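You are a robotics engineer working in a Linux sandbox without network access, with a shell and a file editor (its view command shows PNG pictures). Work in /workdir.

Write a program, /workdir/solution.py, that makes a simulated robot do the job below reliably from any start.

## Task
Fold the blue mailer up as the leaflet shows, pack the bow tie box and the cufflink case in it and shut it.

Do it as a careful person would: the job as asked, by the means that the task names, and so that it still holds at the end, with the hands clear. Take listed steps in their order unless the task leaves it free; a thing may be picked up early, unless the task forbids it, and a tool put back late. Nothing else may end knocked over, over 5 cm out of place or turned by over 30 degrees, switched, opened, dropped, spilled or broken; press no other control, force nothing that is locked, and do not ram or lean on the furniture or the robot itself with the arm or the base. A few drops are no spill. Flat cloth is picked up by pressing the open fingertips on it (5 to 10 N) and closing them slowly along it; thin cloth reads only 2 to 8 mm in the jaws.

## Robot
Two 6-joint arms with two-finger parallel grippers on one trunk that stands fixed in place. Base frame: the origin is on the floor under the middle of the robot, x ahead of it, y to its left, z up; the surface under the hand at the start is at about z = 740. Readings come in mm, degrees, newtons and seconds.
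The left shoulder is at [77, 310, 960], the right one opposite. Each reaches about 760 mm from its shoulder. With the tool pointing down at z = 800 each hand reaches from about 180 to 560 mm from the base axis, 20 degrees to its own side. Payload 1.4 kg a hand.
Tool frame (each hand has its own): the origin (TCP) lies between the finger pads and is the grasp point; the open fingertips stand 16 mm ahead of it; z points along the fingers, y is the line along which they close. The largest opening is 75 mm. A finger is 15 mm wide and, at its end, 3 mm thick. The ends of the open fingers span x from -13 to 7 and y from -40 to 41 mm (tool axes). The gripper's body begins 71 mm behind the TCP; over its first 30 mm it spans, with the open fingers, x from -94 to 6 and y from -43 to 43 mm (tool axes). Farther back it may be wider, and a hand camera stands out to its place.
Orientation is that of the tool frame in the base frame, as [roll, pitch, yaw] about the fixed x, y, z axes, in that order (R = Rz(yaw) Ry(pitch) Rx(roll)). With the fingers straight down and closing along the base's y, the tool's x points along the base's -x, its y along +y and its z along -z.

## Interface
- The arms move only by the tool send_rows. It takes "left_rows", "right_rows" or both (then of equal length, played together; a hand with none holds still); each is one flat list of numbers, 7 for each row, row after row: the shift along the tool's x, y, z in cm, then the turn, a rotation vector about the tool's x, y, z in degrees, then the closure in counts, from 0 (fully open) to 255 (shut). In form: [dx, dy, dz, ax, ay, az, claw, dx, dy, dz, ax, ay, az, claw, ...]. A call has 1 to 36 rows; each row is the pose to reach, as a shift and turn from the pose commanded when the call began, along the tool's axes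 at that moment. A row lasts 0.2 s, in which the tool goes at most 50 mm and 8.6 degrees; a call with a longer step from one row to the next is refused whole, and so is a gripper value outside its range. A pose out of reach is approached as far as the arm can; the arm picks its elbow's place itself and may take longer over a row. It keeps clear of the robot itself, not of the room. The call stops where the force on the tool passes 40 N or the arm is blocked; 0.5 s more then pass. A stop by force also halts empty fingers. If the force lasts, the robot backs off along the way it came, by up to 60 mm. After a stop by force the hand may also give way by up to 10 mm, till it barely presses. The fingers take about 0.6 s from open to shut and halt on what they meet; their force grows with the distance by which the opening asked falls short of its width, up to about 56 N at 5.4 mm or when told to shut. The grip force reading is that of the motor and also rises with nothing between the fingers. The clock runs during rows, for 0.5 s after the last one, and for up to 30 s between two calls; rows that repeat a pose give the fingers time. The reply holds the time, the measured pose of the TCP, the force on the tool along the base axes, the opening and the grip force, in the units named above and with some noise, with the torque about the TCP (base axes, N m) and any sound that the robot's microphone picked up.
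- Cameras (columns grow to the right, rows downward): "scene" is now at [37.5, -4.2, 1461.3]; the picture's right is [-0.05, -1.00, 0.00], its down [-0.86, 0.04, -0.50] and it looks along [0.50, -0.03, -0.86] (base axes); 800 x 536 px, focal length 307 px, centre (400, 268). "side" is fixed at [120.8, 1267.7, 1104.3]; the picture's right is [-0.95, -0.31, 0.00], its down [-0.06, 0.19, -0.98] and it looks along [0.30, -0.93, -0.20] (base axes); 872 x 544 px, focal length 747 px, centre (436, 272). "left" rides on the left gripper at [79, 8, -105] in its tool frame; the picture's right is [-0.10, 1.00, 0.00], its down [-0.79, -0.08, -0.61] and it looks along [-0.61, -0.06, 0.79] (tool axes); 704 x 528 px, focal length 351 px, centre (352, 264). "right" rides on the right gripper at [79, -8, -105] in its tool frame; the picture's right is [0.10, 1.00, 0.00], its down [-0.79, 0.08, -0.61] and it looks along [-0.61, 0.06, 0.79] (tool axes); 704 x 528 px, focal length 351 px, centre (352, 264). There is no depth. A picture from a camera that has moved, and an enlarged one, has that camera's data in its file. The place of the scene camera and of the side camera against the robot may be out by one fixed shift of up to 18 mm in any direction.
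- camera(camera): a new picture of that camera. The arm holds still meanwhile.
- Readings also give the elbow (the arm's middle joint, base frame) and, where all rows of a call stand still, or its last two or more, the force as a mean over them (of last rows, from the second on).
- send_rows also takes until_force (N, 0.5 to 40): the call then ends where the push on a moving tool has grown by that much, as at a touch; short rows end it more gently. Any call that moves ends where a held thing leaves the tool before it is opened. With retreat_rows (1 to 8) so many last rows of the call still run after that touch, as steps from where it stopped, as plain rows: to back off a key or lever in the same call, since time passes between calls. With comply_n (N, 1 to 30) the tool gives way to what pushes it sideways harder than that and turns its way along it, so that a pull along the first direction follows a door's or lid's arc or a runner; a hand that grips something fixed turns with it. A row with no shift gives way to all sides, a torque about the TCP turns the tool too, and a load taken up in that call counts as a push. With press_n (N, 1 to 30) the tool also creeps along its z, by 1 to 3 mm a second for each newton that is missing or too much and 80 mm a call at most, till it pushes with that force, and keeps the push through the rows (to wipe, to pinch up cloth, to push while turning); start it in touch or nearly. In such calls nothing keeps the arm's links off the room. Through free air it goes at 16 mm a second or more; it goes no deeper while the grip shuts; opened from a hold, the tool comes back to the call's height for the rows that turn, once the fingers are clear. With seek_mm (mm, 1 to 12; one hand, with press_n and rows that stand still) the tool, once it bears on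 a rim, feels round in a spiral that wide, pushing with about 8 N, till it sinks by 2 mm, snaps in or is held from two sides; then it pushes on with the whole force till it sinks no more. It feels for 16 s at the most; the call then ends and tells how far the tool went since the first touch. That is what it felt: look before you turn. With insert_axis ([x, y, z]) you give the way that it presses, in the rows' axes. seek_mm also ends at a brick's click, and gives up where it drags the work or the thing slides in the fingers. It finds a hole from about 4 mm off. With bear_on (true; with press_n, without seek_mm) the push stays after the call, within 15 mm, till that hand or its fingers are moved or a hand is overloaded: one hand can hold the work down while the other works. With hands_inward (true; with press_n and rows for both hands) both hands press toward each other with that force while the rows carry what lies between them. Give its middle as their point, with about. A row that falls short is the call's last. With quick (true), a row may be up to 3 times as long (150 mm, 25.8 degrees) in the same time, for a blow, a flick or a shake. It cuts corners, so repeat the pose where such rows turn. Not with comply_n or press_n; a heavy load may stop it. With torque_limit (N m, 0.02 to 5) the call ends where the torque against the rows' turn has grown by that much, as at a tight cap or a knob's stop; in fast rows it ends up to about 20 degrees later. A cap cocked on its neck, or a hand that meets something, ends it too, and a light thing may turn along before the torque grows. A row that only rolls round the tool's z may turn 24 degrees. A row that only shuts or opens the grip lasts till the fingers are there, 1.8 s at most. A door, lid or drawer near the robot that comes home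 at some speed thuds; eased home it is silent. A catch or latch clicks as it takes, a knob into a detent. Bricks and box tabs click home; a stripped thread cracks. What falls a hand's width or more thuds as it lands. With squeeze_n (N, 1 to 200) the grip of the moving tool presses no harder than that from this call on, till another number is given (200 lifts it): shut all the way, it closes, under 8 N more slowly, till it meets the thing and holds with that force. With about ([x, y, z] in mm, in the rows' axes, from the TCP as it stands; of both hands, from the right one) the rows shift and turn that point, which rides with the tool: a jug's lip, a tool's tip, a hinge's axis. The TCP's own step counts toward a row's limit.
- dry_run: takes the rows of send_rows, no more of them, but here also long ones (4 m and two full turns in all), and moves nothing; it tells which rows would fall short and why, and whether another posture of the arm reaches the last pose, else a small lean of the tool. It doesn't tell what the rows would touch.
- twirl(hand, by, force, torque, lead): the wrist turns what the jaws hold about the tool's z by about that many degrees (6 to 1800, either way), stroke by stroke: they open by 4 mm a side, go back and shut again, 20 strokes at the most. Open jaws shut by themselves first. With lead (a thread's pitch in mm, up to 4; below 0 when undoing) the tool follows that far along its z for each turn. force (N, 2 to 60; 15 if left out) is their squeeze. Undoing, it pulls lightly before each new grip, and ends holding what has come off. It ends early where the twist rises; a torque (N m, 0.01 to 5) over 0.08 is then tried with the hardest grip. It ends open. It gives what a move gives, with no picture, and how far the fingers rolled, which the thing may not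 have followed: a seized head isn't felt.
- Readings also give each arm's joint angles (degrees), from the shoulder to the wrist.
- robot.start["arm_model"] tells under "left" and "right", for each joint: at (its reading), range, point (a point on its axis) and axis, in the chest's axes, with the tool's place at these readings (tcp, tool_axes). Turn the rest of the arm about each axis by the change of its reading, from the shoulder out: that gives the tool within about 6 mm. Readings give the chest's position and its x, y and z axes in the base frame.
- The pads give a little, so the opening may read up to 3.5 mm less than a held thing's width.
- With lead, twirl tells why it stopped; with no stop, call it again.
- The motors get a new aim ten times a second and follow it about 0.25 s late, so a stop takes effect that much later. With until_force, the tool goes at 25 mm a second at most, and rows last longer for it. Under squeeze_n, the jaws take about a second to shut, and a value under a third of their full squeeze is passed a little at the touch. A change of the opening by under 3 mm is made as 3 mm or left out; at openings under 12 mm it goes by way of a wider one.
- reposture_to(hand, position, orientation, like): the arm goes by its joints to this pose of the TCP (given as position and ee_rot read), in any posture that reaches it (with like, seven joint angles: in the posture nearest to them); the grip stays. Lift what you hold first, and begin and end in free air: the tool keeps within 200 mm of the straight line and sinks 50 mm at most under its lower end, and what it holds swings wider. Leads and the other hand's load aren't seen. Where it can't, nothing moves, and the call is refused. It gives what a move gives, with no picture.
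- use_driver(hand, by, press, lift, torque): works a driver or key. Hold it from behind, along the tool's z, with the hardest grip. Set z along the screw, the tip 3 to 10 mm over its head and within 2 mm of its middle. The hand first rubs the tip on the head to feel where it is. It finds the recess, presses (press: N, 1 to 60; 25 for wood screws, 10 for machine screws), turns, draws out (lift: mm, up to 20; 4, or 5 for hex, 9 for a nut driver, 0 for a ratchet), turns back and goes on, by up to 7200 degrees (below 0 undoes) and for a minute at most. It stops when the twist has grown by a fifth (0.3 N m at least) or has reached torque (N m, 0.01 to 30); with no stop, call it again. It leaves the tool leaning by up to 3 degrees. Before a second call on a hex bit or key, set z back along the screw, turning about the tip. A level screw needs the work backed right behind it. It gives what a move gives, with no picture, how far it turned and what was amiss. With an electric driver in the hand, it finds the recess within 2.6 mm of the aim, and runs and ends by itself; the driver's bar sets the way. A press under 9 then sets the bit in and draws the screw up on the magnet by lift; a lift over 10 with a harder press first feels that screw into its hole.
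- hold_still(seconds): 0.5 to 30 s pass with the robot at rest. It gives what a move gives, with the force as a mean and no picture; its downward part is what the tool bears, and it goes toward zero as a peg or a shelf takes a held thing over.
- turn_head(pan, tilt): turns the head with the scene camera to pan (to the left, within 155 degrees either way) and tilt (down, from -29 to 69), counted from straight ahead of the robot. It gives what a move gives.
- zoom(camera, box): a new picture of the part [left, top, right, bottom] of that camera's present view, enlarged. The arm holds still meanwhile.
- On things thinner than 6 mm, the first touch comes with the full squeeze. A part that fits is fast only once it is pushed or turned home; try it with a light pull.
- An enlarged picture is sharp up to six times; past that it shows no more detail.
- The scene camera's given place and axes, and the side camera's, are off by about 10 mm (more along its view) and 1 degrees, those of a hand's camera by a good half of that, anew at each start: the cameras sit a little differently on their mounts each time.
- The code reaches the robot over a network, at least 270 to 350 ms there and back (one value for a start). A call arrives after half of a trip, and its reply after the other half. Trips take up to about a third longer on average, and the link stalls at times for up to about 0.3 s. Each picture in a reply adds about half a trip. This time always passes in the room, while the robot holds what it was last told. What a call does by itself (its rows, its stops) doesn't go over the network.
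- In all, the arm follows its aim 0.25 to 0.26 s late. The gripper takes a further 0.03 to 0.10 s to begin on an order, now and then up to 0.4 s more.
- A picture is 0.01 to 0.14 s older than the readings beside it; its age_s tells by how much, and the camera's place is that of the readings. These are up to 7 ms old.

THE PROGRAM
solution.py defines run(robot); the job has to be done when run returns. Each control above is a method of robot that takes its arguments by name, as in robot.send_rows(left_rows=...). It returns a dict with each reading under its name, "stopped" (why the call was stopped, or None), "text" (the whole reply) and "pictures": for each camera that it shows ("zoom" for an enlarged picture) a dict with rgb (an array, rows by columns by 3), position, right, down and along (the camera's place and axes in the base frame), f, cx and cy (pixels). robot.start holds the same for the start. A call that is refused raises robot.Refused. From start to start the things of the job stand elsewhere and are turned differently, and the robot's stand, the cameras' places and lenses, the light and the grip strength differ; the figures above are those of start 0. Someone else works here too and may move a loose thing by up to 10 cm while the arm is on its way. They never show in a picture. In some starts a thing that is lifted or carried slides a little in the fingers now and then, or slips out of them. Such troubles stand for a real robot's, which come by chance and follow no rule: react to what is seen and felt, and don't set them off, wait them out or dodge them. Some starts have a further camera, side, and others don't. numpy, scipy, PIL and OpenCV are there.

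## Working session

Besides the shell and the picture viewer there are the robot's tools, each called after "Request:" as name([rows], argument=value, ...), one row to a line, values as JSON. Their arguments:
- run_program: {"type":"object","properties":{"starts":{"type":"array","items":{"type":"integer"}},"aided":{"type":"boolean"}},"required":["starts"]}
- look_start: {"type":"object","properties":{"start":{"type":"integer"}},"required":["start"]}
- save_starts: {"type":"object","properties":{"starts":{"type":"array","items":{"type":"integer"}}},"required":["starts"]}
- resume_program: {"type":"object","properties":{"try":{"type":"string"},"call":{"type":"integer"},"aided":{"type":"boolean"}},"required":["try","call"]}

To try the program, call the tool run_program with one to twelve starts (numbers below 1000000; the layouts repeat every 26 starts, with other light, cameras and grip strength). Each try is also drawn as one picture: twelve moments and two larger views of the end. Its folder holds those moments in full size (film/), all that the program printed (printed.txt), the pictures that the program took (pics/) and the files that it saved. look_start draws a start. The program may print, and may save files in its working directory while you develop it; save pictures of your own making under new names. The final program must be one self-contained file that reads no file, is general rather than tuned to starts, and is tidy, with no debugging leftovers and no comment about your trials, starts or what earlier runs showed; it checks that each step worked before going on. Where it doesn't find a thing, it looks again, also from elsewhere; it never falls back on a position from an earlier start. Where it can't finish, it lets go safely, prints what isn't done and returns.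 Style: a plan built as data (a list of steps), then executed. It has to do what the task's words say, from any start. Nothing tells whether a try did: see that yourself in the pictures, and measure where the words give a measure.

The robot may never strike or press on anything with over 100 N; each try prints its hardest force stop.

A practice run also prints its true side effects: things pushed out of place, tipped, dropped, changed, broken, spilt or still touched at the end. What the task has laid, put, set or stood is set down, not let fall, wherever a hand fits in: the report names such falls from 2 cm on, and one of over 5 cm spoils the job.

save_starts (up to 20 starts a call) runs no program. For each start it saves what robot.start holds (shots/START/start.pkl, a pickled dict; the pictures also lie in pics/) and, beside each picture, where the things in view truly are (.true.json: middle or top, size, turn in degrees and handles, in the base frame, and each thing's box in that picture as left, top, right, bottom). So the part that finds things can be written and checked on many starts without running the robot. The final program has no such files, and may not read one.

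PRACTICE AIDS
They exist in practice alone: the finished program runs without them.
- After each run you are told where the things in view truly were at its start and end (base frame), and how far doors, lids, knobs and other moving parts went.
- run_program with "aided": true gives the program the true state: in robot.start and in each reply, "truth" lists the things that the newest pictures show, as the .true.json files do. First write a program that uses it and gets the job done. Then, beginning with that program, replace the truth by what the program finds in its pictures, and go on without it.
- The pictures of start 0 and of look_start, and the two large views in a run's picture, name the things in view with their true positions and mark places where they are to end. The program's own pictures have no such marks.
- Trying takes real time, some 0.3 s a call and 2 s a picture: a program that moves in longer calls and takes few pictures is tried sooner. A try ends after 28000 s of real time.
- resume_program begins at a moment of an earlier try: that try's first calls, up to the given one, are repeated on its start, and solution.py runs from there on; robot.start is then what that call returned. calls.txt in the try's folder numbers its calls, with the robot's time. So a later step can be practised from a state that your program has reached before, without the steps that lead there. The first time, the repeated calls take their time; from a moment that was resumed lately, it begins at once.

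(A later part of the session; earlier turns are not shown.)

```bash
cd /workdir && cat src/4_moves*
```

```text
# ---------------------------------------------------------------- manoeuvres

UPRIGHT = tool_axes(-Z, -X)
CREEP_ROWS = 60  # a crease held for 12 s keeps about 0.6 of its fold
ITEM_SQUEEZE = 12
Hold = namedtuple('Hold', 'lengthwise leans offset')
Grasp = namedtuple('Grasp', 'goal lookout lean height')
HUB = vec(0, 50, 0)
DRAG_SPOTS = [(vec(*a, CARD), vec(*b, CARD)) for a, b in (
    ((-140, 0), (140, 0)), ((0, -45), (0, 200)), ((-118, -90), (118, 90)), ((118, -90), (-118, 90)))]


def outward(side):
    """The base direction toward an arm's own side."""
    return -side * Y


def leaning(side, sideways, ahead=0.0, camera=-X):
    """Tool axes pointing down, the hand leaning to its own side and back toward the robot."""
    return tool_axes(-Z - outward(side) * np.tan(np.radians(sideways))
                     + X * np.tan(np.radians(ahead)), camera)


def slanted(out, tilt, camera, lean=0.0):
    """Tool axes pointing down, the hand tilted toward `out` and leaning toward its camera."""
    return tool_axes((-out * sin(tilt) - Z * cos(tilt)) * cos(lean) - camera * sin(lean), camera)


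class Workbench:
    """What the robot knows of the table, and the manoeuvres, each built as a list of moves."""

    def __init__(self, robot):
        self.rig = Rig(robot)
        self.arms = self.rig.arms
        self.mailer, self.edge = None, None

    def at(self, point, hand, finger=None, **how):
        """A goal given in the mailer's frame, for the fingertip on the side `finger` if named."""
        axes = self.mailer.axes
        if finger is not None:
            how['lever'] = hand[:, 1] * np.sign(hand[:, 1] @ finger) * how['opening'] / 2
            point = point - how['lever']
        for key in ('force', 'lever'):
            how[key] = axes @ how.get(key, np.zeros(3))
        return goal(self.mailer.world(point), axes @ hand, **how)

    def on(self, panel, angles, point, hand, **how):
        """A goal given on the flat blank, carried along by a panel at these angles."""
        axes, origin = self.mailer.but(angles).frames()[panel]
        return goal(origin + axes @ point, axes @ hand, **how)

    def spot(self, panel, radius, angles, shift=0.0):
        """A point `radius` from a panel's crease, were the creases at these angles, and the way
        in which folding moves it. Both are in the mailer's frame."""
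        axes, origin = self.mailer.but(angles).frames()[panel]
        point = origin + axes @ (PANELS[panel].hinge + radius * PANELS[panel].outward + shift)
        return self.mailer.local(point), axes[:, 2] @ self.mailer.axes

    def push(self, panel, radius, angles, hand, force=0.0, shift=0.0, step=15, **how):
        """The goal at which a fingertip holds a panel, from its outer face, at these angles."""
        point, way = self.spot(panel, radius, angles, shift)
        return self.at(point - CARD * way, hand, force=force * way, step=step, **how)

    def aside(self, side, **how):
        """Where a hand waits, out of the scene camera's view of the work."""
        how.setdefault('opening', self.arms[side].opening)
        return goal(vec(290, 0, TABLE + 170) + 400 * outward(side), UPRIGHT, step=45, swing=True,
                    **how)

    def drag_stroke(self, spots, end, spin):
        """Both fingertips' paths for sliding the blank's hub to `end` while turning it."""
        def pose(share):
            body = self.mailer.but({'yaw': self.mailer['yaw'] + spin * share})
            hub = self.mailer.world(HUB) * (1 - share) + end * share
            return body.but(zip('xy', hub - body.axes @ HUB))

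        paths = {}
        for side, spot in zip(SIDES, sorted(spots, key=lambda p: -pose(0.5).world(p)[1])):
            tips = [pose(k / 8).world(spot) for k in range(10)]
            on = [goal(a, leaning(side, 22, 15), force=5 * unit(b - a) - 6 * Z, step=15)
                  for a, b in zip(tips, tips[1:])]
            first, last = (g.but(force=np.zeros(3), step=30) for g in (on[0], on[-1]))
            paths[side] = [first.but(50 * Z, step=45, swing=True), first.but(10 * Z),
                           first.but(step=8), first.but(force=-6 * Z), *on, on[-1],
                           last.but(force=-4 * Z), last.but(5 * Z, step=8), last.but(50 * Z)]
        feasible = all(self.arms[side].reaches(*path)
                       and min(g.tip[0] for g in path) > max(self.edge + 25, 250)
                       for side, path in paths.items())
        apart = min(a.tip[1] - b.tip[1] for a, b in zip(paths[LEFT], paths[RIGHT]))
        return (apart if feasible else 0), paths, pose(1)

    def peel(self, side, panel, length, camera, shift, lean, span=OPEN, squeeze=14, top=44):
        """Bends up a flap that lies flat.

        One fingertip pins the card behind the crease, the other one bears on the flap's edge,
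        and the hand rolls over the first.
        """
        hinge, out = PANELS[panel].hinge + shift + 5 * sin(lean) * Z, PANELS[panel].outward
        pin = hinge + (length - span) * out + CARD / 2 * Z

        def fingers(angle=0.0, gap=0.0, lift=0.0, bearing=1.0, opening=span, step=8, **how):
            edge = hinge + out * (length * cos(angle) + CARD / 2 * sin(angle)) \
                + Z * (length * sin(angle) - CARD / 2 * cos(angle))
            line = edge - pin - lift * Z
            along = unit(out * line[2] - Z * (line @ out)) * cos(lean) - camera * sin(lean)
            return self.at(edge - line / 2 + gap * out, tool_axes(along, camera),
                           opening=opening, lever=line / 2 * bearing, step=step, **how)

        beside, load = fingers(gap=8, lift=6), -27 * Z - squeeze / 2.5 * out
        rolled = [fingers(angle, bearing=-1.1, opening=0, force=load, step=12)
                  for angle in np.linspace(5, top, 8)]
        let_go = rolled[-1].but(opening=OPEN)
        clear = fingers(top / 2, step=30).but(45 * Z)
        return [
            hover({side: [beside.but(70 * Z, step=45, swing=True), beside.but(12 * Z, step=30)]}),
            move({side: [beside, beside.but(force=-3 * Z),
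                         fingers(gap=-1, lift=6, force=-3 * Z - 1.5 * out, step=5),
                         fingers(bearing=-0.5, force=-27 * Z)]}),
            move({side: [fingers(bearing=-0.7, opening=0, force=load)] * 4 + rolled},
                 squeeze_n=squeeze),
            move({side: [let_go, let_go, let_go.but(force=np.zeros(3)), clear]}, squeeze_n=200)]

    def raise_back_wall(self, side, near, lean):
        """Lifts the lid by its tuck flap, then presses the back wall far over and waits."""
        hand = slanted(Y, 50, near, lean)
        holder = self.at(vec(0, -24, CARD), slanted(-Y, 55, near, 7), step=8)

        def wall(radius, angle, force=0.0, step=15):
            return self.push('back', radius, {'back': angle}, hand, force, step=step)

        under = self.at(vec(0, 289, 4), hand, step=10)
        outside = self.at(vec(0, 321, 6), hand, step=20)
        return [
            hover({-side: [holder.but(90 * Z, step=45, swing=True), holder.but(12 * Z, step=30)],
                   side: [outside.but(55 * Z, step=45, swing=True), outside]}),
            move({-side: [holder, holder.but(force=-22 * Z)]}),
            move({side: [under] + [wall(np.interp(angle, (0, 30), (228, 215)), angle, 1.2, 25)
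                                   for angle in range(5, 106, 10)]
                  + [wall(170, 92, 1.5, 20), wall(52, 87, 4, 20)]}),
            move({side: [wall(52, angle, 6 + (angle - 95) / 10, 12)
                         for angle in (95, 110, 125, 135, 145, 155)]}, rest=CREEP_ROWS),
            move({side: [wall(52, angle) for angle in (140, 120, 100, 70)] + [wall(130, 50, step=30)]}),
            move({-side: [holder, holder.but(20 * Z), holder.back(70, step=30).but(40 * Z)]})]

    def raise_front_wall(self, side, near, lean):
        """Swings the front wall up by its faces, then presses it far over and waits.

        The other hand stands behind the back wall, so that the mailer cannot slide off.
        """
        def held(angle, tilt, radius=42, step=12, **how):
            point, _ = self.spot('front', radius, {'front': angle})
            return self.at(point, slanted(-Y, tilt, near, lean), step=step, **how)

        def pressed(angle, force):
            return self.push('front', 50, {'front': angle}, slanted(-Y, -12, near, lean), force,
                             opening=22, finger=-Y, step=12)

        stop = self.at(vec(0, 65, 12), slanted(Y, 45, near, lean), step=10)
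        back = self.mailer.axes @ Y
        under, taken = held(20, 50, 45, opening=36), held(38, 50, force=-3 * Z, step=8)
        free = held(85, 5, 50, opening=36)
        return [
            hover({side: [under.but(-35 * back + 50 * Z, step=45, swing=True),
                          under.but(-35 * back + 3 * Z, step=30)],
                   -side: [stop.but(70 * back + 50 * Z, step=45, swing=True),
                           stop.but(20 * back, step=30)]}),
            move({-side: [stop]}),
            move({side: [under, held(30, 50, opening=20, step=8), taken, taken, taken]}),
            move({side: [held(angle, 90 - angle, force=-8 * Z) for angle in range(45, 106, 10)]}),
            move({side: [pressed(105, 4), pressed(105, 5)]
                  + [pressed(angle, 6 + (angle - 95) / 10) for angle in (115, 125, 135, 145, 152)]},
                 rest=CREEP_ROWS),
            move({side: [pressed(125, 2), pressed(100, 0), free, free.back(60, step=30)],
                  -side: [stop, stop, stop, stop.but(50 * back + 50 * Z, step=30)]})]

    def wall_grip(self, camera, shift, lean):
        """The goal at which a hand has the upright front wall between its shut fingers."""
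        point, _ = self.spot('front', 34, {'front': 87}, shift)
        return self.at(point, slanted(-Y, 3, camera, lean), step=12)

    def take_wall(self, side, grip, press):
        around = grip.but(opening=40)
        return [hover({side: [around.back(40, step=45, swing=True).but(45 * Z),
                              around.back(15, step=30).but(30 * Z)]}),
                move({side: [around, grip.but(opening=14), grip, grip, grip.but(force=-press * Z)]})]

    def leave_wall(self, side, grip):
        around = grip.but(opening=40)
        return [move({side: [grip, around, around, around.back(40, step=30).but(45 * Z)]})]

    def carry_box(self, side, camera, end):
        """Slides the mailer toward a place by its front wall, as far as one grip allows."""
        grip = self.wall_grip(camera, 0 * X, 12)
        point, hand = self.mailer.local(grip.tip), self.mailer.axes.T @ grip.axes
        change = vec(end['x'] - self.mailer['x'], end['y'] - self.mailer['y'],
                     wrap(end['yaw'] - self.mailer['yaw']))
        path, reached = [], self.mailer
        for share in np.linspace(0, 1, 13):
            body = self.mailer.but({key: self.mailer[key] + share * step
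                                    for key, step in zip(PLACE, change)})
            on = goal(body.world(point), body.axes @ hand, force=-2 * Z, step=20)
            if not self.arms[side].reaches(on, on.back(40).but(45 * Z)):
                break
            path, reached = path + [on], body
        if not path:
            return 0, [], reached
        return (len(path), self.take_wall(side, grip, 2) + [move({side: path})]
                + self.leave_wall(side, path[-1].but(force=np.zeros(3))), reached)

    def fold_ear(self, side, wall, lean, top=132):
        """Pushes an ear round into the box with a fingertip, low down, and waits."""
        panel, out = (wall + ' ear', side), PANELS[wall].outward
        hand = turn(-20 * side * Z) @ slanted(side * X, 57, -Y, lean)

        def pressed(angle, force=0.0, radius=42):
            return self.push(panel, radius, {panel: angle, wall: 86}, hand, force, 78 * out)

        start, away = pressed(self.mailer[panel] - 25, radius=45), self.mailer.axes @ (side * X)
        return [
            hover({side: [start.but(70 * away + 70 * Z, step=45, swing=True),
                          start.but(40 * away + 5 * Z, step=30)]}),
            move({side: [start] + [pressed(angle, 1 + angle / 90)
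                                   for angle in np.linspace(self.mailer[panel], top, 10)]}, rest=CREEP_ROWS // 2),
            move({side: [pressed(100), pressed(70), pressed(60, radius=75).but(30 * away + 50 * Z)]})]

    def right_back_wall(self, side, lean):
        """Pushes the back wall, which sinks when jolted, upright by its corner."""
        hand = turn(-12 * side * Z) @ slanted(side * X, 65, -Y, lean)

        def pressed(angle, force=0.0):
            return self.push('back', 46, {'back': angle}, hand, force, 88 * side * X, step=8)

        start, away = pressed(self.mailer['back'] - 15), self.mailer.axes @ (side * X)
        return [hover({side: [start.but(90 * away + 40 * Z, step=45, swing=True),
                              start.but(35 * away, step=30)]}),
                move({side: [start.but(step=15), pressed(80, 1), pressed(90, 3)]}, rest=3),
                move({side: [pressed(85), pressed(75), pressed(72).but(90 * away + 20 * Z, step=30)]})]

    def roll_side(self, side, grip, lean):
        """Rolls a side wall up over the ears and pinches it till its tabs are home.

        The other hand, which holds the front wall, tips the box for a finger to get under.
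        """
        out, inner = side * X, ('inner', side)
        tipped = grip.turned(self.mailer.world(-98 * out), self.mailer.axes @ (-5 * side * Y), step=8)

        def pressed(outer, top, fold, radius, tilt, opening, force, step=15):
            angles = {('outer', side): outer, ('top', side): top, inner: fold}
            return self.push(inner, radius, angles, slanted(out, tilt, -Y, lean), force, -12 * Y,
                             step, opening=opening, finger=-out)

        def sweep(*stages):
            stages = np.array(stages, float)
            shares = np.arange(1, 3 * len(stages) - 2) / 3
            return [pressed(*(np.interp(share, range(len(stages)), column) for column in stages.T))
                    for share in shares]

        under = self.at(vec(214 * side, -12, 7), slanted(out, 50, -Y, lean), step=12)
        away = self.mailer.axes @ out
        pinch = self.at(vec(95 * side, -12, 13), slanted(out, 0, -Y, lean), step=10)
        return [
            hover({side: [under.but(45 * away + 60 * Z, step=45, swing=True),
                          under.but(45 * away + 2 * Z, step=30)]}),
            move({-side: [grip, tipped]}),
            move({side: [under]}),
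            move({-side: [grip, grip.but(force=-15 * Z)]}),
            move({side: sweep((6, 0, 2, 40, 50, 0, 0), (22, 6, 8, 40, 50, 0, 1),
                              (45, 15, 16, 40, 42, 24, 1.2), (70, 25, 26, 41, 30, 48, 1.5),
                              (88, 35, 36, 44, 15, 68, 2), (90, 45, 46, 46, 3, 72, 2.5))}),
            move({side: sweep((90, 45, 46, 46, 3, 72, 2.5), (90, 58, 55, 48, 0, 68, 3),
                              (90, 75, 62, 54, 0, 56, 3), (90, 88, 68, 58, 0, 44, 3))}, rest=2),
            move({side: [pinch.but(-9 * away, opening=30), pinch.but(-5 * away, opening=20),
                         pinch, pinch]}, rest=3),
            move({side: [pinch.but(opening=40)] * 2 + [pinch.back(75, opening=40, step=30)]})]

    def seat_tabs(self, side, inset, lean):
        """Presses on a rolled side wall from above."""
        top = self.at(vec(side * (92 - inset), -6, 71), slanted(-Y, 8, side * X, lean), step=8)
        return [hover({side: [top.but(70 * Z, step=45, swing=True), top.but(12 * Z, step=30)]}),
                move({side: [top, top.but(force=-17 * Z)]}, rest=4),
                move({side: [top, top.but(60 * Z, step=30)]})]

    def wing_grip(self, side, wing, lid, lean=37, **how):
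        hand = tool_axes(-Y * cos(lean) - side * X * sin(lean), side * X)
        return self.on(('wing', side), {('wing', side): wing, 'lid': lid},
                       vec(side * 131, 200, CARD / 2), hand, **{'step': 14, **how})

    def fold_wings(self, end):
        """Twists both wings forward at once and draws the lid down by them, into the box."""
        def both(path, kind=move):
            return kind({side: path(side) for side in SIDES})

        def taken(side):
            return self.wing_grip(side, max(self.mailer['wing', side], 20), lid)

        def around(side):
            lying = self.wing_grip(side, self.mailer['wing', side], self.mailer['lid'])
            return taken(side).but(tip=lying.tip, opening=50)

        def closing(side):
            return taken(side).but(0.6 * (around(side).tip - taken(side).tip), opening=25)

        lid = max(self.mailer['lid'], 6)
        return [
            both(lambda s: [around(s).back(65, step=45, swing=True), around(s).back(35, step=30)], hover),
            both(lambda s: [around(s), closing(s)] + [taken(s)] * 3),
            both(lambda s: [self.wing_grip(s, wing, lid) for wing in
                            np.linspace(max(self.mailer['wing', s], 20), 93, 9)[1:]]),
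            both(lambda s: [self.wing_grip(s, 93, angle) for angle in np.linspace(lid, end, 6)]
                 + [self.wing_grip(s, 89, end)])]

    def lower_lid(self, side, lean, lid, end):
        """One hand leaves its wing and presses the lid further down by the tuck flap."""
        def pressed(angle, bend=6, force=0.0):
            return self.push('tuck', 22, {'lid': angle, 'tuck': self.mailer['tuck'] + bend},
                             slanted(-Y, 0, side * X, lean), force, step=12)

        land, away = pressed(lid - 2, 0), self.mailer.axes @ (side * X)
        return [move({side: self.leave_wing(side, lid)}),
                hover({side: [land.but(150 * away + 50 * Z, step=45, swing=True),
                              land.but(35 * Z, step=30), land.but(15 * Z, step=30)]}),
                move({side: [land]}),
                move({-side: self.leave_wing(-side, lid)}),
                move({side: [pressed(angle, force=angle / 45) for angle in np.linspace(lid, end, 6)]},
                     rest=CREEP_ROWS),
                move({side: [pressed(angle, 0) for angle in np.linspace(end - 8, 28, 5)]
                      + [pressed(28, 0).but(40 * Z, step=30)]})]

    def leave_wing(self, side, lid):
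        around = self.wing_grip(side, 89, lid, opening=18)
        return [around, around, around.back(30),
                around.back(30, step=30).but(self.mailer.axes @ (90 * side * X) + 25 * Z)]

    def corner(self, side, lean, lid, tuck, radius, tilt, force, roof=0.0):
        """The goal at which the nearer fingertip holds the tuck flap at these angles, while
        the other finger lies `roof` above the lid."""
        opening = min((radius * sin(tuck) + 2 + roof) / cos(lid - tilt), OPEN)
        point, _ = self.spot('tuck', radius, {'lid': lid, 'tuck': tuck})
        hinge, _ = self.spot('lid', 0, {})
        at = self.push('tuck', radius, {'lid': lid, 'tuck': tuck}, slanted(-Y, tilt, side * X, lean),
                       step=12, opening=opening, finger=-Y)
        return at.but(force=self.mailer.axes @ unit(hinge - point) * force)

    def backstop(self, side, tilt):
        """The goal at which a fingertip stands behind the back wall, and the ways there and away."""
        back, away = self.mailer.axes @ Y, self.mailer.axes @ (side * X)
        stop = self.at(vec(0, 66 + 14 * sin(tilt), 56), slanted(-Y, tilt, side * X, 40), step=10)
        way = [stop.but(190 * away - 10 * back + 60 * Z, step=45, swing=True),
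               stop.but(130 * away + 18 * back + 30 * Z, step=30), stop.but(18 * back, step=30)]
        return stop, way, way[:0:-1]

    def fold_tuck(self, side, lean, stop_tilt):
        """Folds the tuck flap by pushing its free edge toward the lid's hinge."""
        def edge(lid, tuck, tilt, force, gap=0.0):
            point, _ = self.spot('tuck', 61, {'lid': lid, 'tuck': tuck})
            hinge, _ = self.spot('lid', 0, {})
            return self.at(point - vec(0, 5 + gap, 17), slanted(-Y, tilt, side * X, lean),
                           force=force * unit(hinge - point), step=10)

        def sweep(start, end):
            stages = np.linspace(start, end, 4)[1:]
            return move({side: [edge(*stage) for stage in stages],
                         -side: [stop.but(force=-0.9 * stage[3] * back) for stage in stages]},
                        firm=True)

        back, away = self.mailer.axes @ Y, self.mailer.axes @ (side * X)
        stop, come, leave = self.backstop(-side, stop_tilt)
        lid, tuck = self.mailer['lid'], self.mailer['tuck']
        stages = [(lid, tuck, -12, 0), (lid, tuck + 8, -12, 6), (lid - 1, 45, -10, 5.5),
                  (50, 70, -5, 4.5), (48, 95, 0, 4), (46, 115, 8, 4)]
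        before = edge(*stages[0], gap=18)
        return [hover({side: [before.but(150 * away + 50 * Z, step=45, swing=True),
                              before.but(40 * Z, step=30), before], -side: come}),
                move({side: [edge(*stages[0], gap=1)], -side: [stop]}, firm=True),
                *(sweep(a, b) for a, b in zip(stages, stages[1:])),
                move({side: [edge(*stages[-1])], -side: [stop.but(force=-3.6 * back)]}, firm=True,
                     rest=CREEP_ROWS // 2),
                move({side: [edge(48, 95, 0, 2), edge(48, 70, -5, 0), edge(48, 55, -5, 0, 12),
                             edge(48, 55, -5, 0, 12).but(70 * Z + 60 * away, step=30)],
                      -side: [stop.but(force=-2 * back), stop] + leave})]

    def shut_lid(self, side, lean, stop_tilt):
        def corner(*stage):
            return self.corner(side, lean, *stage)

        def sweep(start, end):
            stages = np.linspace(start, end, 4)[1:]
            return move({side: [corner(*stage) for stage in stages],
                         -side: [stop.but(force=-0.75 * stage[4] * back) for stage in stages]}, firm=True)

        def roof(angle, force):
            return self.push('lid', 98, {'lid': angle}, slanted(-Y, 30, side * X, lean), force,
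                             step=10, opening=55, finger=Y)

        back, away = self.mailer.axes @ Y, self.mailer.axes @ (side * X)
        stop, come, leave = self.backstop(-side, stop_tilt)
        lid, tuck = self.mailer['lid'], self.mailer['tuck']
        stages = [(lid, tuck - 3, 48, 36, 0, 15), (lid, 85, 48, 40, 2.5, 10),
                  (lid, 100, 46, 43, 4, 6), (52, 110, 45, 45, 5, 0), (60, 109, 38, 47, 6, 0),
                  (67, 105, 31, 48, 6, 0), (72, 100, 25, 48, 4, 0)]
        land = corner(*stages[0])
        return [
            hover({side: [land.but(150 * away + 60 * Z - 15 * back, step=45, swing=True), land.but(40 * Z - 15 * back, step=30),
                          land.but(8 * Z - 12 * back, step=30)],
                   -side: come}),
            move({side: [land], -side: [stop]}, firm=True),
            *(sweep(a, b) for a, b in zip(stages, stages[1:])),
            move({side: [roof(72, 3), roof(80, 4), roof(91, 5), roof(91, 8)], -side: [stop]}, rest=CREEP_ROWS),
            move({side: [roof(90, 0), roof(80, 0), roof(60, 0)]}),
            move({side: [roof(60, 0).but(60 * Z, step=30)], -side: leave})]

    def press_lid(self, side, lean):
        """Presses the lid home near its front edge."""
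        def pressed(angle, force=0.0):
            return self.push('lid', 100, {'lid': angle}, slanted(-Y, 0, side * X, lean), force, step=10)

        above = pressed(self.mailer['lid'] - 6)
        return [hover({side: [above.but(70 * Z, step=45, swing=True), above.but(10 * Z, step=30)]}),
                move({side: [above, pressed(85, 3), pressed(89, 5)]}, rest=CREEP_ROWS),
                move({side: [pressed(85), pressed(70).but(50 * Z, step=30)]})]

    def grasps(self, body, side, hold):
        """The ways of taking an item."""
        to_arm = (shoulder(side) - body.origin) @ body.axes
        for tilt, lean, sign in itertools.product((0, 8, 15), hold.leans, SIDES):
            camera, across = (sign * Y, X) if hold.lengthwise else (sign * X, Y)
            across, height = across * np.sign(across @ to_arm), 4.5 + 25 * sin(tilt)
            tip = (height + self.mailer.floor_under(body.origin)) * Z - hold.offset * camera
            hand, steep = (body.axes @ slanted(across, tilt, camera, angle)
                           for angle in (lean, 0 if hold.lengthwise else lean))
            yield Grasp(goal(body.world(tip), hand, step=10),
                        goal(body.world(78 * Z), steep, OPEN, step=45), lean, height)

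    def pick_up(self, side, grasp, width):
        around = grasp.but(opening=min(width + 20, OPEN))
        return [move({side: [around.but(32 * Z, step=25)]}, firm=True, rest=1),
                move({side: [around]}, firm=True),
                move({side: [grasp]}, firm=True, rest=5, squeeze_n=ITEM_SQUEEZE)]

    def set_down(self, side, route, width):
        """Carries an item along a route, sets it down at the end, lets go and draws back."""
        *way, place = route
        up = unit(way[-1].tip - place.tip)
        around = place.but(opening=min(width + 7, OPEN), step=20)
        return [move({side: way + [place.but(30 * up, step=20)]}, firm=True, rest=1, carrying=True),
                move({side: [place.but(24 * up)]}, firm=True, rest=1, carrying=True),
                move({side: [place.but(6 * up), place.but(force=-2 * Z, step=5)]}, firm=True,
                     carrying=True),
                move({side: [around] * 3}, firm=True, squeeze_n=200),
                move({side: [around.but(20 * up), around.but(85 * up, step=35)]})]
```

```bash
cd /workdir && cat src/5_job*
```

```text
# ---------------------------------------------------------------- the job

FACING = {'x': 424, 'y': 0, 'yaw': -90}
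LEANS = (0, 8, 16, 24, 32)
ROLLED = {'outer': 90, 'top': 86, 'inner': 93}
ARCHED = {'outer': 50, 'top': 54, 'inner': 40}
WINGS = tuple(('wing', side) for side in SIDES)
Berth = namedtuple('Berth', 'place camera hold tilt entry')
BERTHS = {BOW_TIE: Berth(vec(-3, 31, CARD), -X, Hold(False, (12, 18), 0), 23, vec(0, -30, 85)),
          CUFFLINKS: Berth(vec(10, -22, CARD), -Y, Hold(True, (27,), 8), 0, vec(0, 0, 85))}


def on_side(angles, side):
    return {(name, side): angle for name, angle in angles.items()}


class Job(Workbench):
    """The actions of the plan, the looks that follow them, and the tests of their effect."""

    def __init__(self, robot):
        super().__init__(robot)
        self.lid_side, self.items, self.unsure = None, {}, set(ITEMS)
        self.calibrated, self.clicks = set(), {side: 0 for side in SIDES}
        self.groups, self.outcomes, self.up_to_date = [], [], False

    # -- looking

    def expect(self, groups, *outcomes):
        """Notes for the next look which creases may move, and the states they may end in."""
        self.groups, self.outcomes = groups, [self.mailer.but(angles) for angles in outcomes]

    def look(self):
        """Takes the hands aside and reads the mailer's place and the creases that may have moved."""
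        self.rig.play(hover({side: [self.aside(side)] for side in SIDES}))
        self.unsure = set(ITEMS)
        guesses = self.outcomes + [self.mailer]
        groups = self.groups or [('back',) if self.mailer['lid'] < 10 else ('lid', 'tuck')]
        for margin in (45, 200, 45):
            corners = np.vstack([corners for guess in guesses for corners in guess.corners()])
            view = self.rig.closeup(corners, margin)
            found, share = read_mailer(view, guesses, groups)
            if share > 0.7 and view.shows(view.project(found.world((0, 0, 0)))):
                self.mailer = found
                if found['lid'] > 20:
                    self.look_from_side()
                self.up_to_date = True
                return self.expect([])
            guesses = [guess.but({key: found[key] for key in PLACE}) for guess in guesses]
        raise Setback('the mailer cannot be made out')

    def look_from_side(self):
        """Reads the lid and its tuck flap in a hand camera, which sees them in profile."""
        for side in (RIGHT, LEFT):
            pose = self.at(vec(235 * side, -10, 190), slanted(-Y, 0, side * X, 46), opening=OPEN,
                           step=45, swing=True)
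            if self.arms[side].reaches(pose):
                self.rig.play(hover({side: [pose]}, rest=1))
                found, share = read_mailer(self.rig.snapshot(side).view, [self.mailer],
                                           [('lid', 'tuck')])
                self.rig.play(hover({side: [self.aside(side)]}))
                if share > 0.6:
                    self.mailer = self.mailer.but({key: found[key] for key in ('lid', 'tuck')})
                    return

    def item(self, item):
        """An item's place. If in doubt, it is sought where it was last, then all over the table."""
        if item not in self.unsure:
            return self.items[item]
        places = [(vec(self.edge + 260, y * item.side, TABLE), 270) for y in (-380, 0, 380)]
        if item in self.items:
            places.insert(0, (self.items[item].origin, 130))
        for point, margin in places:
            for near in red_patches(self.rig.closeup(point, margin), item, self.edge):
                body, share = fit_item(self.rig.closeup(near, 90), item, near, self.mailer)
                if share > 0.55:
                    self.items[item] = body
                    self.unsure.remove(item)
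                    return body
        raise Setback(f'the {item.name} is not in view')

    def sight_item(self, item, side):
        """Corrects an item's place by the camera of the hand above it."""
        view, before = self.rig.snapshot(side).view, self.items[item]
        for near in red_patches(view, item, self.edge):
            body, share = fit_item(view, item, near, self.mailer)
            if share > 0.55 and np.linalg.norm(body.origin - before.origin) < 15 \
                    and abs(wrap(body['yaw'] - before['yaw'], 180)) < 12:
                return body.but({'yaw': before['yaw'] + wrap(body['yaw'] - before['yaw'], 180)})
        raise Setback(f'the {item.name} is no longer where it was')

    # -- acting

    def perform(self, candidates):
        """Plays the first list of moves that the arms can follow, if the mailer is still there."""
        moves = next(filter(self.rig.can_play, candidates), None)
        if moves is None:
            raise OutOfReach('the work is out of reach')
        self.rig.play(moves[0])
        view = self.rig.closeup(np.vstack(self.mailer.corners()), 100)
        if stray_card(view, self.mailer, 12) > 900:
            raise Setback('the mailer is no longer as it was seen')
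        self.rig.play(*moves[1:])

    def withdraw(self):
        """Lets go of any card, draws both hands back along their fingers and takes them aside."""
        for side, arm in self.arms.items():
            opening = min(arm.width + 20, OPEN) if arm.width > 1.5 else 0
            free = arm.here(opening=opening, force=np.zeros(3), step=20)
            ways = [[free, free, free.back(back), free.back(back).but(up * Z, step=30)]
                    for back, up in ((50, 70), (30, 40), (0, 40), (0, 0))]
            for way in ways:
                with contextlib.suppress(Setback):
                    self.rig.play(move({side: way}, squeeze_n=200))
                    break
        for side in SIDES:
            with contextlib.suppress(Setback):
                self.rig.play(move({side: [self.aside(side)]}))
            with contextlib.suppress(Setback):
                self.rig.pin_down(side, self.aside(side))

    def survey(self):
        """Finds the table's edge and the flat blank, and corrects the scene camera's place by it."""
        for side in SIDES:
            self.rig.pin_down(side, self.aside(side).but(vec(-30, 0, 20) + 80 * outward(side)))
        for pan, tilt in ((0, 62), (0, 50), (20, 62), (-20, 62)):
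            self.rig.call('turn_head', pan=pan, tilt=tilt)
            view = self.rig.scene()
            self.edge = find_table_edge(view)
            view.horizon = self.edge + 510
            with contextlib.suppress(Setback):
                blank = search_mailer(view, Mailer({'x': 400}), range(0, 360, 3))
                view = self.rig.closeup(np.vstack(blank.corners()), 45)
                blank, _ = fit_rigid(view, blank, BLANK, blue_ends, (25, 15, 10))
                seen = sight_blank(view, blank, view.camera, blank.origin, (12, 8, 5, 3, 3))
                if len(seen.points) > 0.55 * len(BLANK.points):
                    self.mailer, self.rig.overview.camera = blank, seen.camera
                    self.lid_side = LEFT if abs(wrap(blank['yaw'])) < 90 else RIGHT
                    return

    def calibrate(self, side):
        """Learns the arm's errors from hand camera pictures of the flat blank."""
        before, away, snapshots = self.mailer, outward(side), []
        middle = before.world((0, 40, 0))
        middle = vec(np.clip(middle[0], 380, 450), np.clip(middle[1], -80, 80), TABLE)
        for offset, axes in ((vec(-30, 0, 130) + 150 * away, leaning(side, 10, 0)),
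                             (vec(-90, 0, 70) + 40 * away, leaning(side, 5, 28)),
                             (vec(-20, 0, 60) - 10 * away, leaning(side, 30, 12)),
                             (vec(-80, 0, 100) + 70 * away, leaning(side, 0, -10, -X - 0.6 * away)),
                             (vec(20, 0, 60) + 130 * away, leaning(side, 25, 5, away)),
                             (vec(-40, 0, 70) + 200 * away, leaning(side, 40, 0, away - X))):
            pose = goal(middle + offset, axes, OPEN, step=45, swing=True)
            if self.arms[side].reaches(pose):
                self.rig.play(hover({side: [pose]}, rest=1))
                snapshots.append(self.rig.snapshot(side))
        self.look()
        if np.abs(self.mailer.world(BLANK.points) - before.world(BLANK.points)).max() > 2:
            raise Setback('the mailer was moved while it served as a target')
        self.arms[side].model = calibrate_arm(side, snapshots, self.mailer)
        self.calibrated.add(side)

    def transfer(self, item, hold, routes):
        """Takes an item along the first route that the arm can follow, and tells which arm.

        A route is made for a grasp. It also serves as the way to an item that is in the box.
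        """
        body, width = self.item(item), item.size[0 if hold.lengthwise else 1]
        side = item.side if abs(body['y']) < 140 else LEFT if body['y'] > 0 else RIGHT
        boxed = self.mailer.floor_under(body.origin) and self.folded(45, 'front')

        def moves(grasp, route):
            way = [stop.but(opening=OPEN) for stop in route[:-1]] if boxed \
                else [grasp.lookout.but(45 * Z, swing=True), grasp.lookout]
            lift = [grasp.goal.but(15 * Z), grasp.goal.but(40 * Z, step=25)]
            return ([hover({side: way}, rest=1)], self.pick_up(side, grasp.goal, width),
                    self.set_down(side, lift + (route[-2:] if boxed else route), width))

        for make, (index, grasp) in itertools.product(routes, enumerate(self.grasps(body, side, hold))):
            route = make(side, grasp)
            if all(map(self.rig.can_play, moves(grasp, route))):
                break
        else:
            raise OutOfReach(f'the {item.name} is out of reach')
        self.rig.play(*moves(grasp, route)[0])
        if not boxed:
            grasp = list(self.grasps(self.sight_item(item, side), side, hold))[index]
        _, taking, carrying = moves(grasp, route)
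        self.rig.play(*taking)
        if abs(self.arms[side].width - width) > 6:
            raise Setback(f'the {item.name} is not between the fingers')
        self.items[item] = body.but(zip('xy', route[-1].tip))
        try:
            self.rig.play(*carrying)
        except Setback:
            arm = self.arms[side]
            if arm.opening == 0 and abs(arm.width - width) < 6:
                up = arm.here().but(max(route[0].tip[2] - arm.tip[2], 0) * Z)
                home = [up, route[0], grasp.goal.but(40 * Z, step=35, swing=True), grasp.goal]
                self.rig.play(*self.set_down(side, home, width))
            raise
        return side

    def park(self, item):
        """Moves an item to the side of the table, clear of the blank and the hands."""
        def route(spin, side, grasp):
            point = vec(max(self.edge + 80, 370), 0, TABLE + grasp.height) + 465 * outward(side)
            place = goal(point, slanted(X, 0, turn(spin * Z) @ outward(side), grasp.lean), step=10)
            return [place.but(40 * Z, step=35, swing=True), place]

        self.transfer(item, Hold(False, (5, 15, -5, 25), 0),
                      [functools.partial(route, spin) for spin in (0, 30, -30, 60, -60, 90, -90)])

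    def pack(self, item):
        """Sets an item in the box, with the hand slanted so that its wrist clears the lid."""
        berth = BERTHS[item]

        def route(side, grasp):
            level = self.at(berth.place + grasp.height * Z - berth.hold.offset * berth.camera,
                            slanted(X, 0, berth.camera, grasp.lean), step=10)
            place = level.turned(self.mailer.world(berth.place - item.size[1] / 2 * Y),
                                 self.mailer.axes @ X * berth.tilt)
            above = place.but(self.mailer.axes @ berth.entry, step=30)
            return [above.but(170 * outward(side), step=35, swing=True), above, place]

        try:
            side = self.transfer(item, berth.hold, [route])
        except OutOfReach:
            return self.park(item)
        self.rig.play(move({side: [self.arms[side].here().but(170 * outward(side), step=45)]}))

    def layout(self):
        """Where the flat blank is to lie: across the table, with its lid toward one arm."""
        return Mailer({'x': np.clip(self.edge + 85, 400, 430), 'y': 100 * self.lid_side,
                       'yaw': 90 + 90 * self.lid_side})

    def drag_blank(self):
        """Slides the flat blank toward its place under two fingertips, by one stroke."""
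        end = self.layout()
        for limit in (75, 55, 35, 15, 0):
            spin = np.clip(1.1 * wrap(end['yaw'] - self.mailer['yaw']), -limit, limit)
            apart, paths, result = max((self.drag_stroke(spots, end.world(HUB), spin)
                                        for spots in DRAG_SPOTS), key=lambda stroke: stroke[0])
            if apart > 150:
                self.expect([], result.state)
                return self.perform([[hover({side: path[:2] for side, path in paths.items()}),
                                      move({side: path[2:] for side, path in paths.items()})]])
        raise Setback('the blank cannot be reached with both hands')

    def bend_up(self, panel):
        side, length, inset, squeeze = (self.lid_side, 61, 30, 14) if panel == 'tuck' \
            else (-self.lid_side, 67, 40, 18)
        near = self.lid_side * X
        self.expect([(panel,)], {panel: 18})
        self.perform(self.peel(side, panel, length, near, inset * near, lean, squeeze=squeeze)
                     for lean in LEANS)

    def raise_back(self):
        self.expect([('back',), ('tuck',)] + [(('back ear', s),) for s in SIDES], {'back': 86})
        self.perform(self.raise_back_wall(self.lid_side, self.lid_side * X, lean) for lean in LEANS)

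    def raise_front(self):
        self.expect([('back',), ('front',)] + [(('front ear', s),) for s in SIDES], {'front': 85})
        self.perform(self.raise_front_wall(-self.lid_side, self.lid_side * X, lean) for lean in LEANS)

    def face_robot(self):
        """Slides the mailer by its front wall toward the place where it is finished."""
        side = RIGHT if (self.mailer.axes @ Y)[1] >= 0 else LEFT
        _, moves, result = max((self.carry_box(side, sign * X, FACING) for sign in (side, -side)),
                               key=lambda way: way[0])
        self.expect([] if self.clicks[LEFT] else [('back',), ('front',)], result.state)
        self.perform([moves] if moves else [])

    @contextlib.contextmanager
    def held_by(self, side):
        """While this lasts, one hand holds the mailer down by its front wall."""
        grip = self.wall_grip(side * X, 50 * side * X, 30)
        self.perform([self.take_wall(side, grip, 15)])
        yield grip
        self.rig.play(*self.leave_wall(side, grip))

    def fold_ears(self, side):
        ears = [(wall + ' ear', side) for wall in ('front', 'back')]
        self.expect([('back',), ('front',)] + [(ear,) for ear in ears], dict.fromkeys(ears, 84))
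        with self.held_by(-side):
            for wall, ear in zip(('front', 'back'), ears):
                if self.mailer[ear] < 70:
                    self.perform(self.fold_ear(side, wall, lean) for lean in LEANS)
                    self.mailer = self.mailer.but({ear: 84})

    def roll_in(self, side):
        chain = [(name, side) for name in ROLLED]
        inside = {'front': 89, 'back': 90, ('front ear', side): 89, ('back ear', side): 89}
        self.expect([('back',)] + [(name,) for name in chain],
                    on_side(ROLLED, side) | inside, on_side(ARCHED, side))
        before = self.rig.clicks
        with self.held_by(-side) as grip:
            if self.mailer['back'] < 87:
                self.perform(self.right_back_wall(side, lean) for lean in (0, 6, 12))
                self.mailer = self.mailer.but({'back': 88})
            self.perform(self.roll_side(side, grip, lean) for lean in (25, 20, 15))
        self.clicks[side] += self.rig.clicks - before

    def click_in(self, side):
        before = self.rig.clicks
        self.expect([], on_side(ROLLED, side))
        self.perform(self.seat_tabs(side, 0, lean) for lean in (5, 10))
        self.clicks[side] += self.rig.clicks - before

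    def tuck_wings(self):
        self.expect([('lid',)] + [(wing,) for wing in WINGS],
                    {'lid': 52, **dict.fromkeys(WINGS, 88)}, {'lid': 14, **dict.fromkeys(WINGS, 52)})
        self.perform(self.fold_wings(39) + self.lower_lid(RIGHT, lean, 39, 70) for lean in (25, 15, 35))

    def bend_tuck(self):
        self.expect([('lid', 'tuck')], {'lid': 46, 'tuck': 72})
        self.perform(self.fold_tuck(RIGHT, lean, tilt) for lean in (30, 25, 35) for tilt in (0, 8, 16))

    def shut(self):
        self.expect([('lid', 'tuck')], {'lid': 90, 'tuck': 89})
        if self.tuck_inside():
            self.perform(self.press_lid(RIGHT, lean) for lean in (10, 20))
        else:
            self.perform(self.shut_lid(RIGHT, lean, tilt) for lean in (30, 25, 35) for tilt in (0, 8, 16))

    # -- testing

    def parked(self, item):
        body = self.item(item)
        return abs(body['y']) > 430 and np.linalg.norm((body.origin - shoulder(item.side))[:2]) < 450

    def packed(self, item):
        corners = self.item(item).world(np.pad(footprint(item), ((0, 0), (0, 1))))
        u, v, _ = self.mailer.local(corners).T
        return np.abs(u).max() < 84 and v.min() > -52 and v.max() < 62

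    def laid_out(self):
        end = self.layout()
        return np.linalg.norm(end.world(HUB) - self.mailer.world(HUB)) < 20 \
            and abs(wrap(end['yaw'] - self.mailer['yaw'])) < 7

    def facing(self):
        x, y, yaw = (self.mailer[key] - FACING[key] for key in PLACE)
        return abs(x) < 11 and abs(y) < 20 and abs(wrap(yaw)) < 6

    def folded(self, angle, *creases):
        return all(self.mailer[crease] >= angle for crease in creases)

    def tuck_inside(self):
        _, v, z = self.spot('tuck', 61, {})[0]
        return v > -62 and z < 60


Step = namedtuple('Step', 'what action done needs tries', defaults=((), 4))


def make_plan(job):
    """The steps in their order. A step's needs are earlier steps that have to hold for it."""
    def step(what, action, done, *args, **how):
        return Step(what, functools.partial(action, *args), done, **how)

    def sided(make):
        return [make(side, job.arms[side].name) for side in SIDES]

    def ears_step(side, name):
        return step(f'fold the {name} ears in', job.fold_ears,
                    lambda: job.folded(70, ('front ear', side), ('back ear', side)), side, needs=[face])

    def side_steps(side, name):
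        roll = step(f'roll the {name} side wall in', job.roll_in,
                    lambda: job.folded(75, ('outer', side), ('inner', side)), side, needs=[face])
        return [roll, step(f'click the {name} tabs home', job.click_in,
                           lambda: job.clicks[side] >= 2, side, needs=[roll])]

    face = step('turn the mailer to face the robot', job.face_robot, job.facing, tries=6)
    wings = step('fold the wings into the box', job.tuck_wings,
                 lambda: job.folded(72, *WINGS) and job.folded(30, 'lid'), needs=[face])
    tuck = step('fold the tuck flap', job.bend_tuck,
                lambda: job.tuck_inside() or job.folded(55, 'tuck') and job.mailer['lid'] < 57,
                needs=[wings])
    return [
        step('find the flat mailer', job.survey, lambda: job.mailer is not None, tries=2),
        *sided(lambda side, name: step(f'check the {name} arm against its camera', job.calibrate,
                                       lambda: side in job.calibrated, side)),
        *(step(f'move the {item.name} out of the way', job.park,
               functools.partial(job.parked, item), item, tries=5) for item in ITEMS),
        step('lay the blank out between the hands', job.drag_blank, job.laid_out, tries=8),
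        step('bend up the front wall', job.bend_up, lambda: job.folded(11, 'front'), 'front'),
        step('bend up the tuck flap', job.bend_up, lambda: job.folded(10, 'tuck'), 'tuck'),
        step('raise the back wall', job.raise_back, lambda: job.folded(70, 'back')),
        step('raise the front wall', job.raise_front, lambda: job.folded(72, 'front')),
        face,
        *sided(ears_step),
        *itertools.chain(*sided(side_steps)),
        *(step(f'pack the {item.name}', job.pack, functools.partial(job.packed, item), item,
               needs=[face], tries=5) for item in ITEMS),
        wings,
        tuck,
        step('shut the lid', job.shut, lambda: job.tuck_inside() and job.folded(85, 'lid'),
             needs=[tuck]),
    ]


def carry_out(job, step):
    """Tries a step until its effect is seen; tells whether it was."""
    for attempt in range(step.tries + 1):
        try:
            if job.mailer and not job.up_to_date:
                job.look()
            if step.done():
                return True
            if attempt == step.tries or not all(carry_out(job, need) for need in step.needs):
                return False
            job.up_to_date = False
            step.action()
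        except Setback as setback:
            print(f'{step.what}: {setback}')
            job.withdraw()
    return False


def run(robot):
    job = Job(robot)
    plan = make_plan(job)
    for index, step in enumerate(plan):
        if not carry_out(job, step):
            print('Not done:', '; '.join(left.what for left in plan[index:]))
            return
    print('The mailer is folded, packed and shut.')
```

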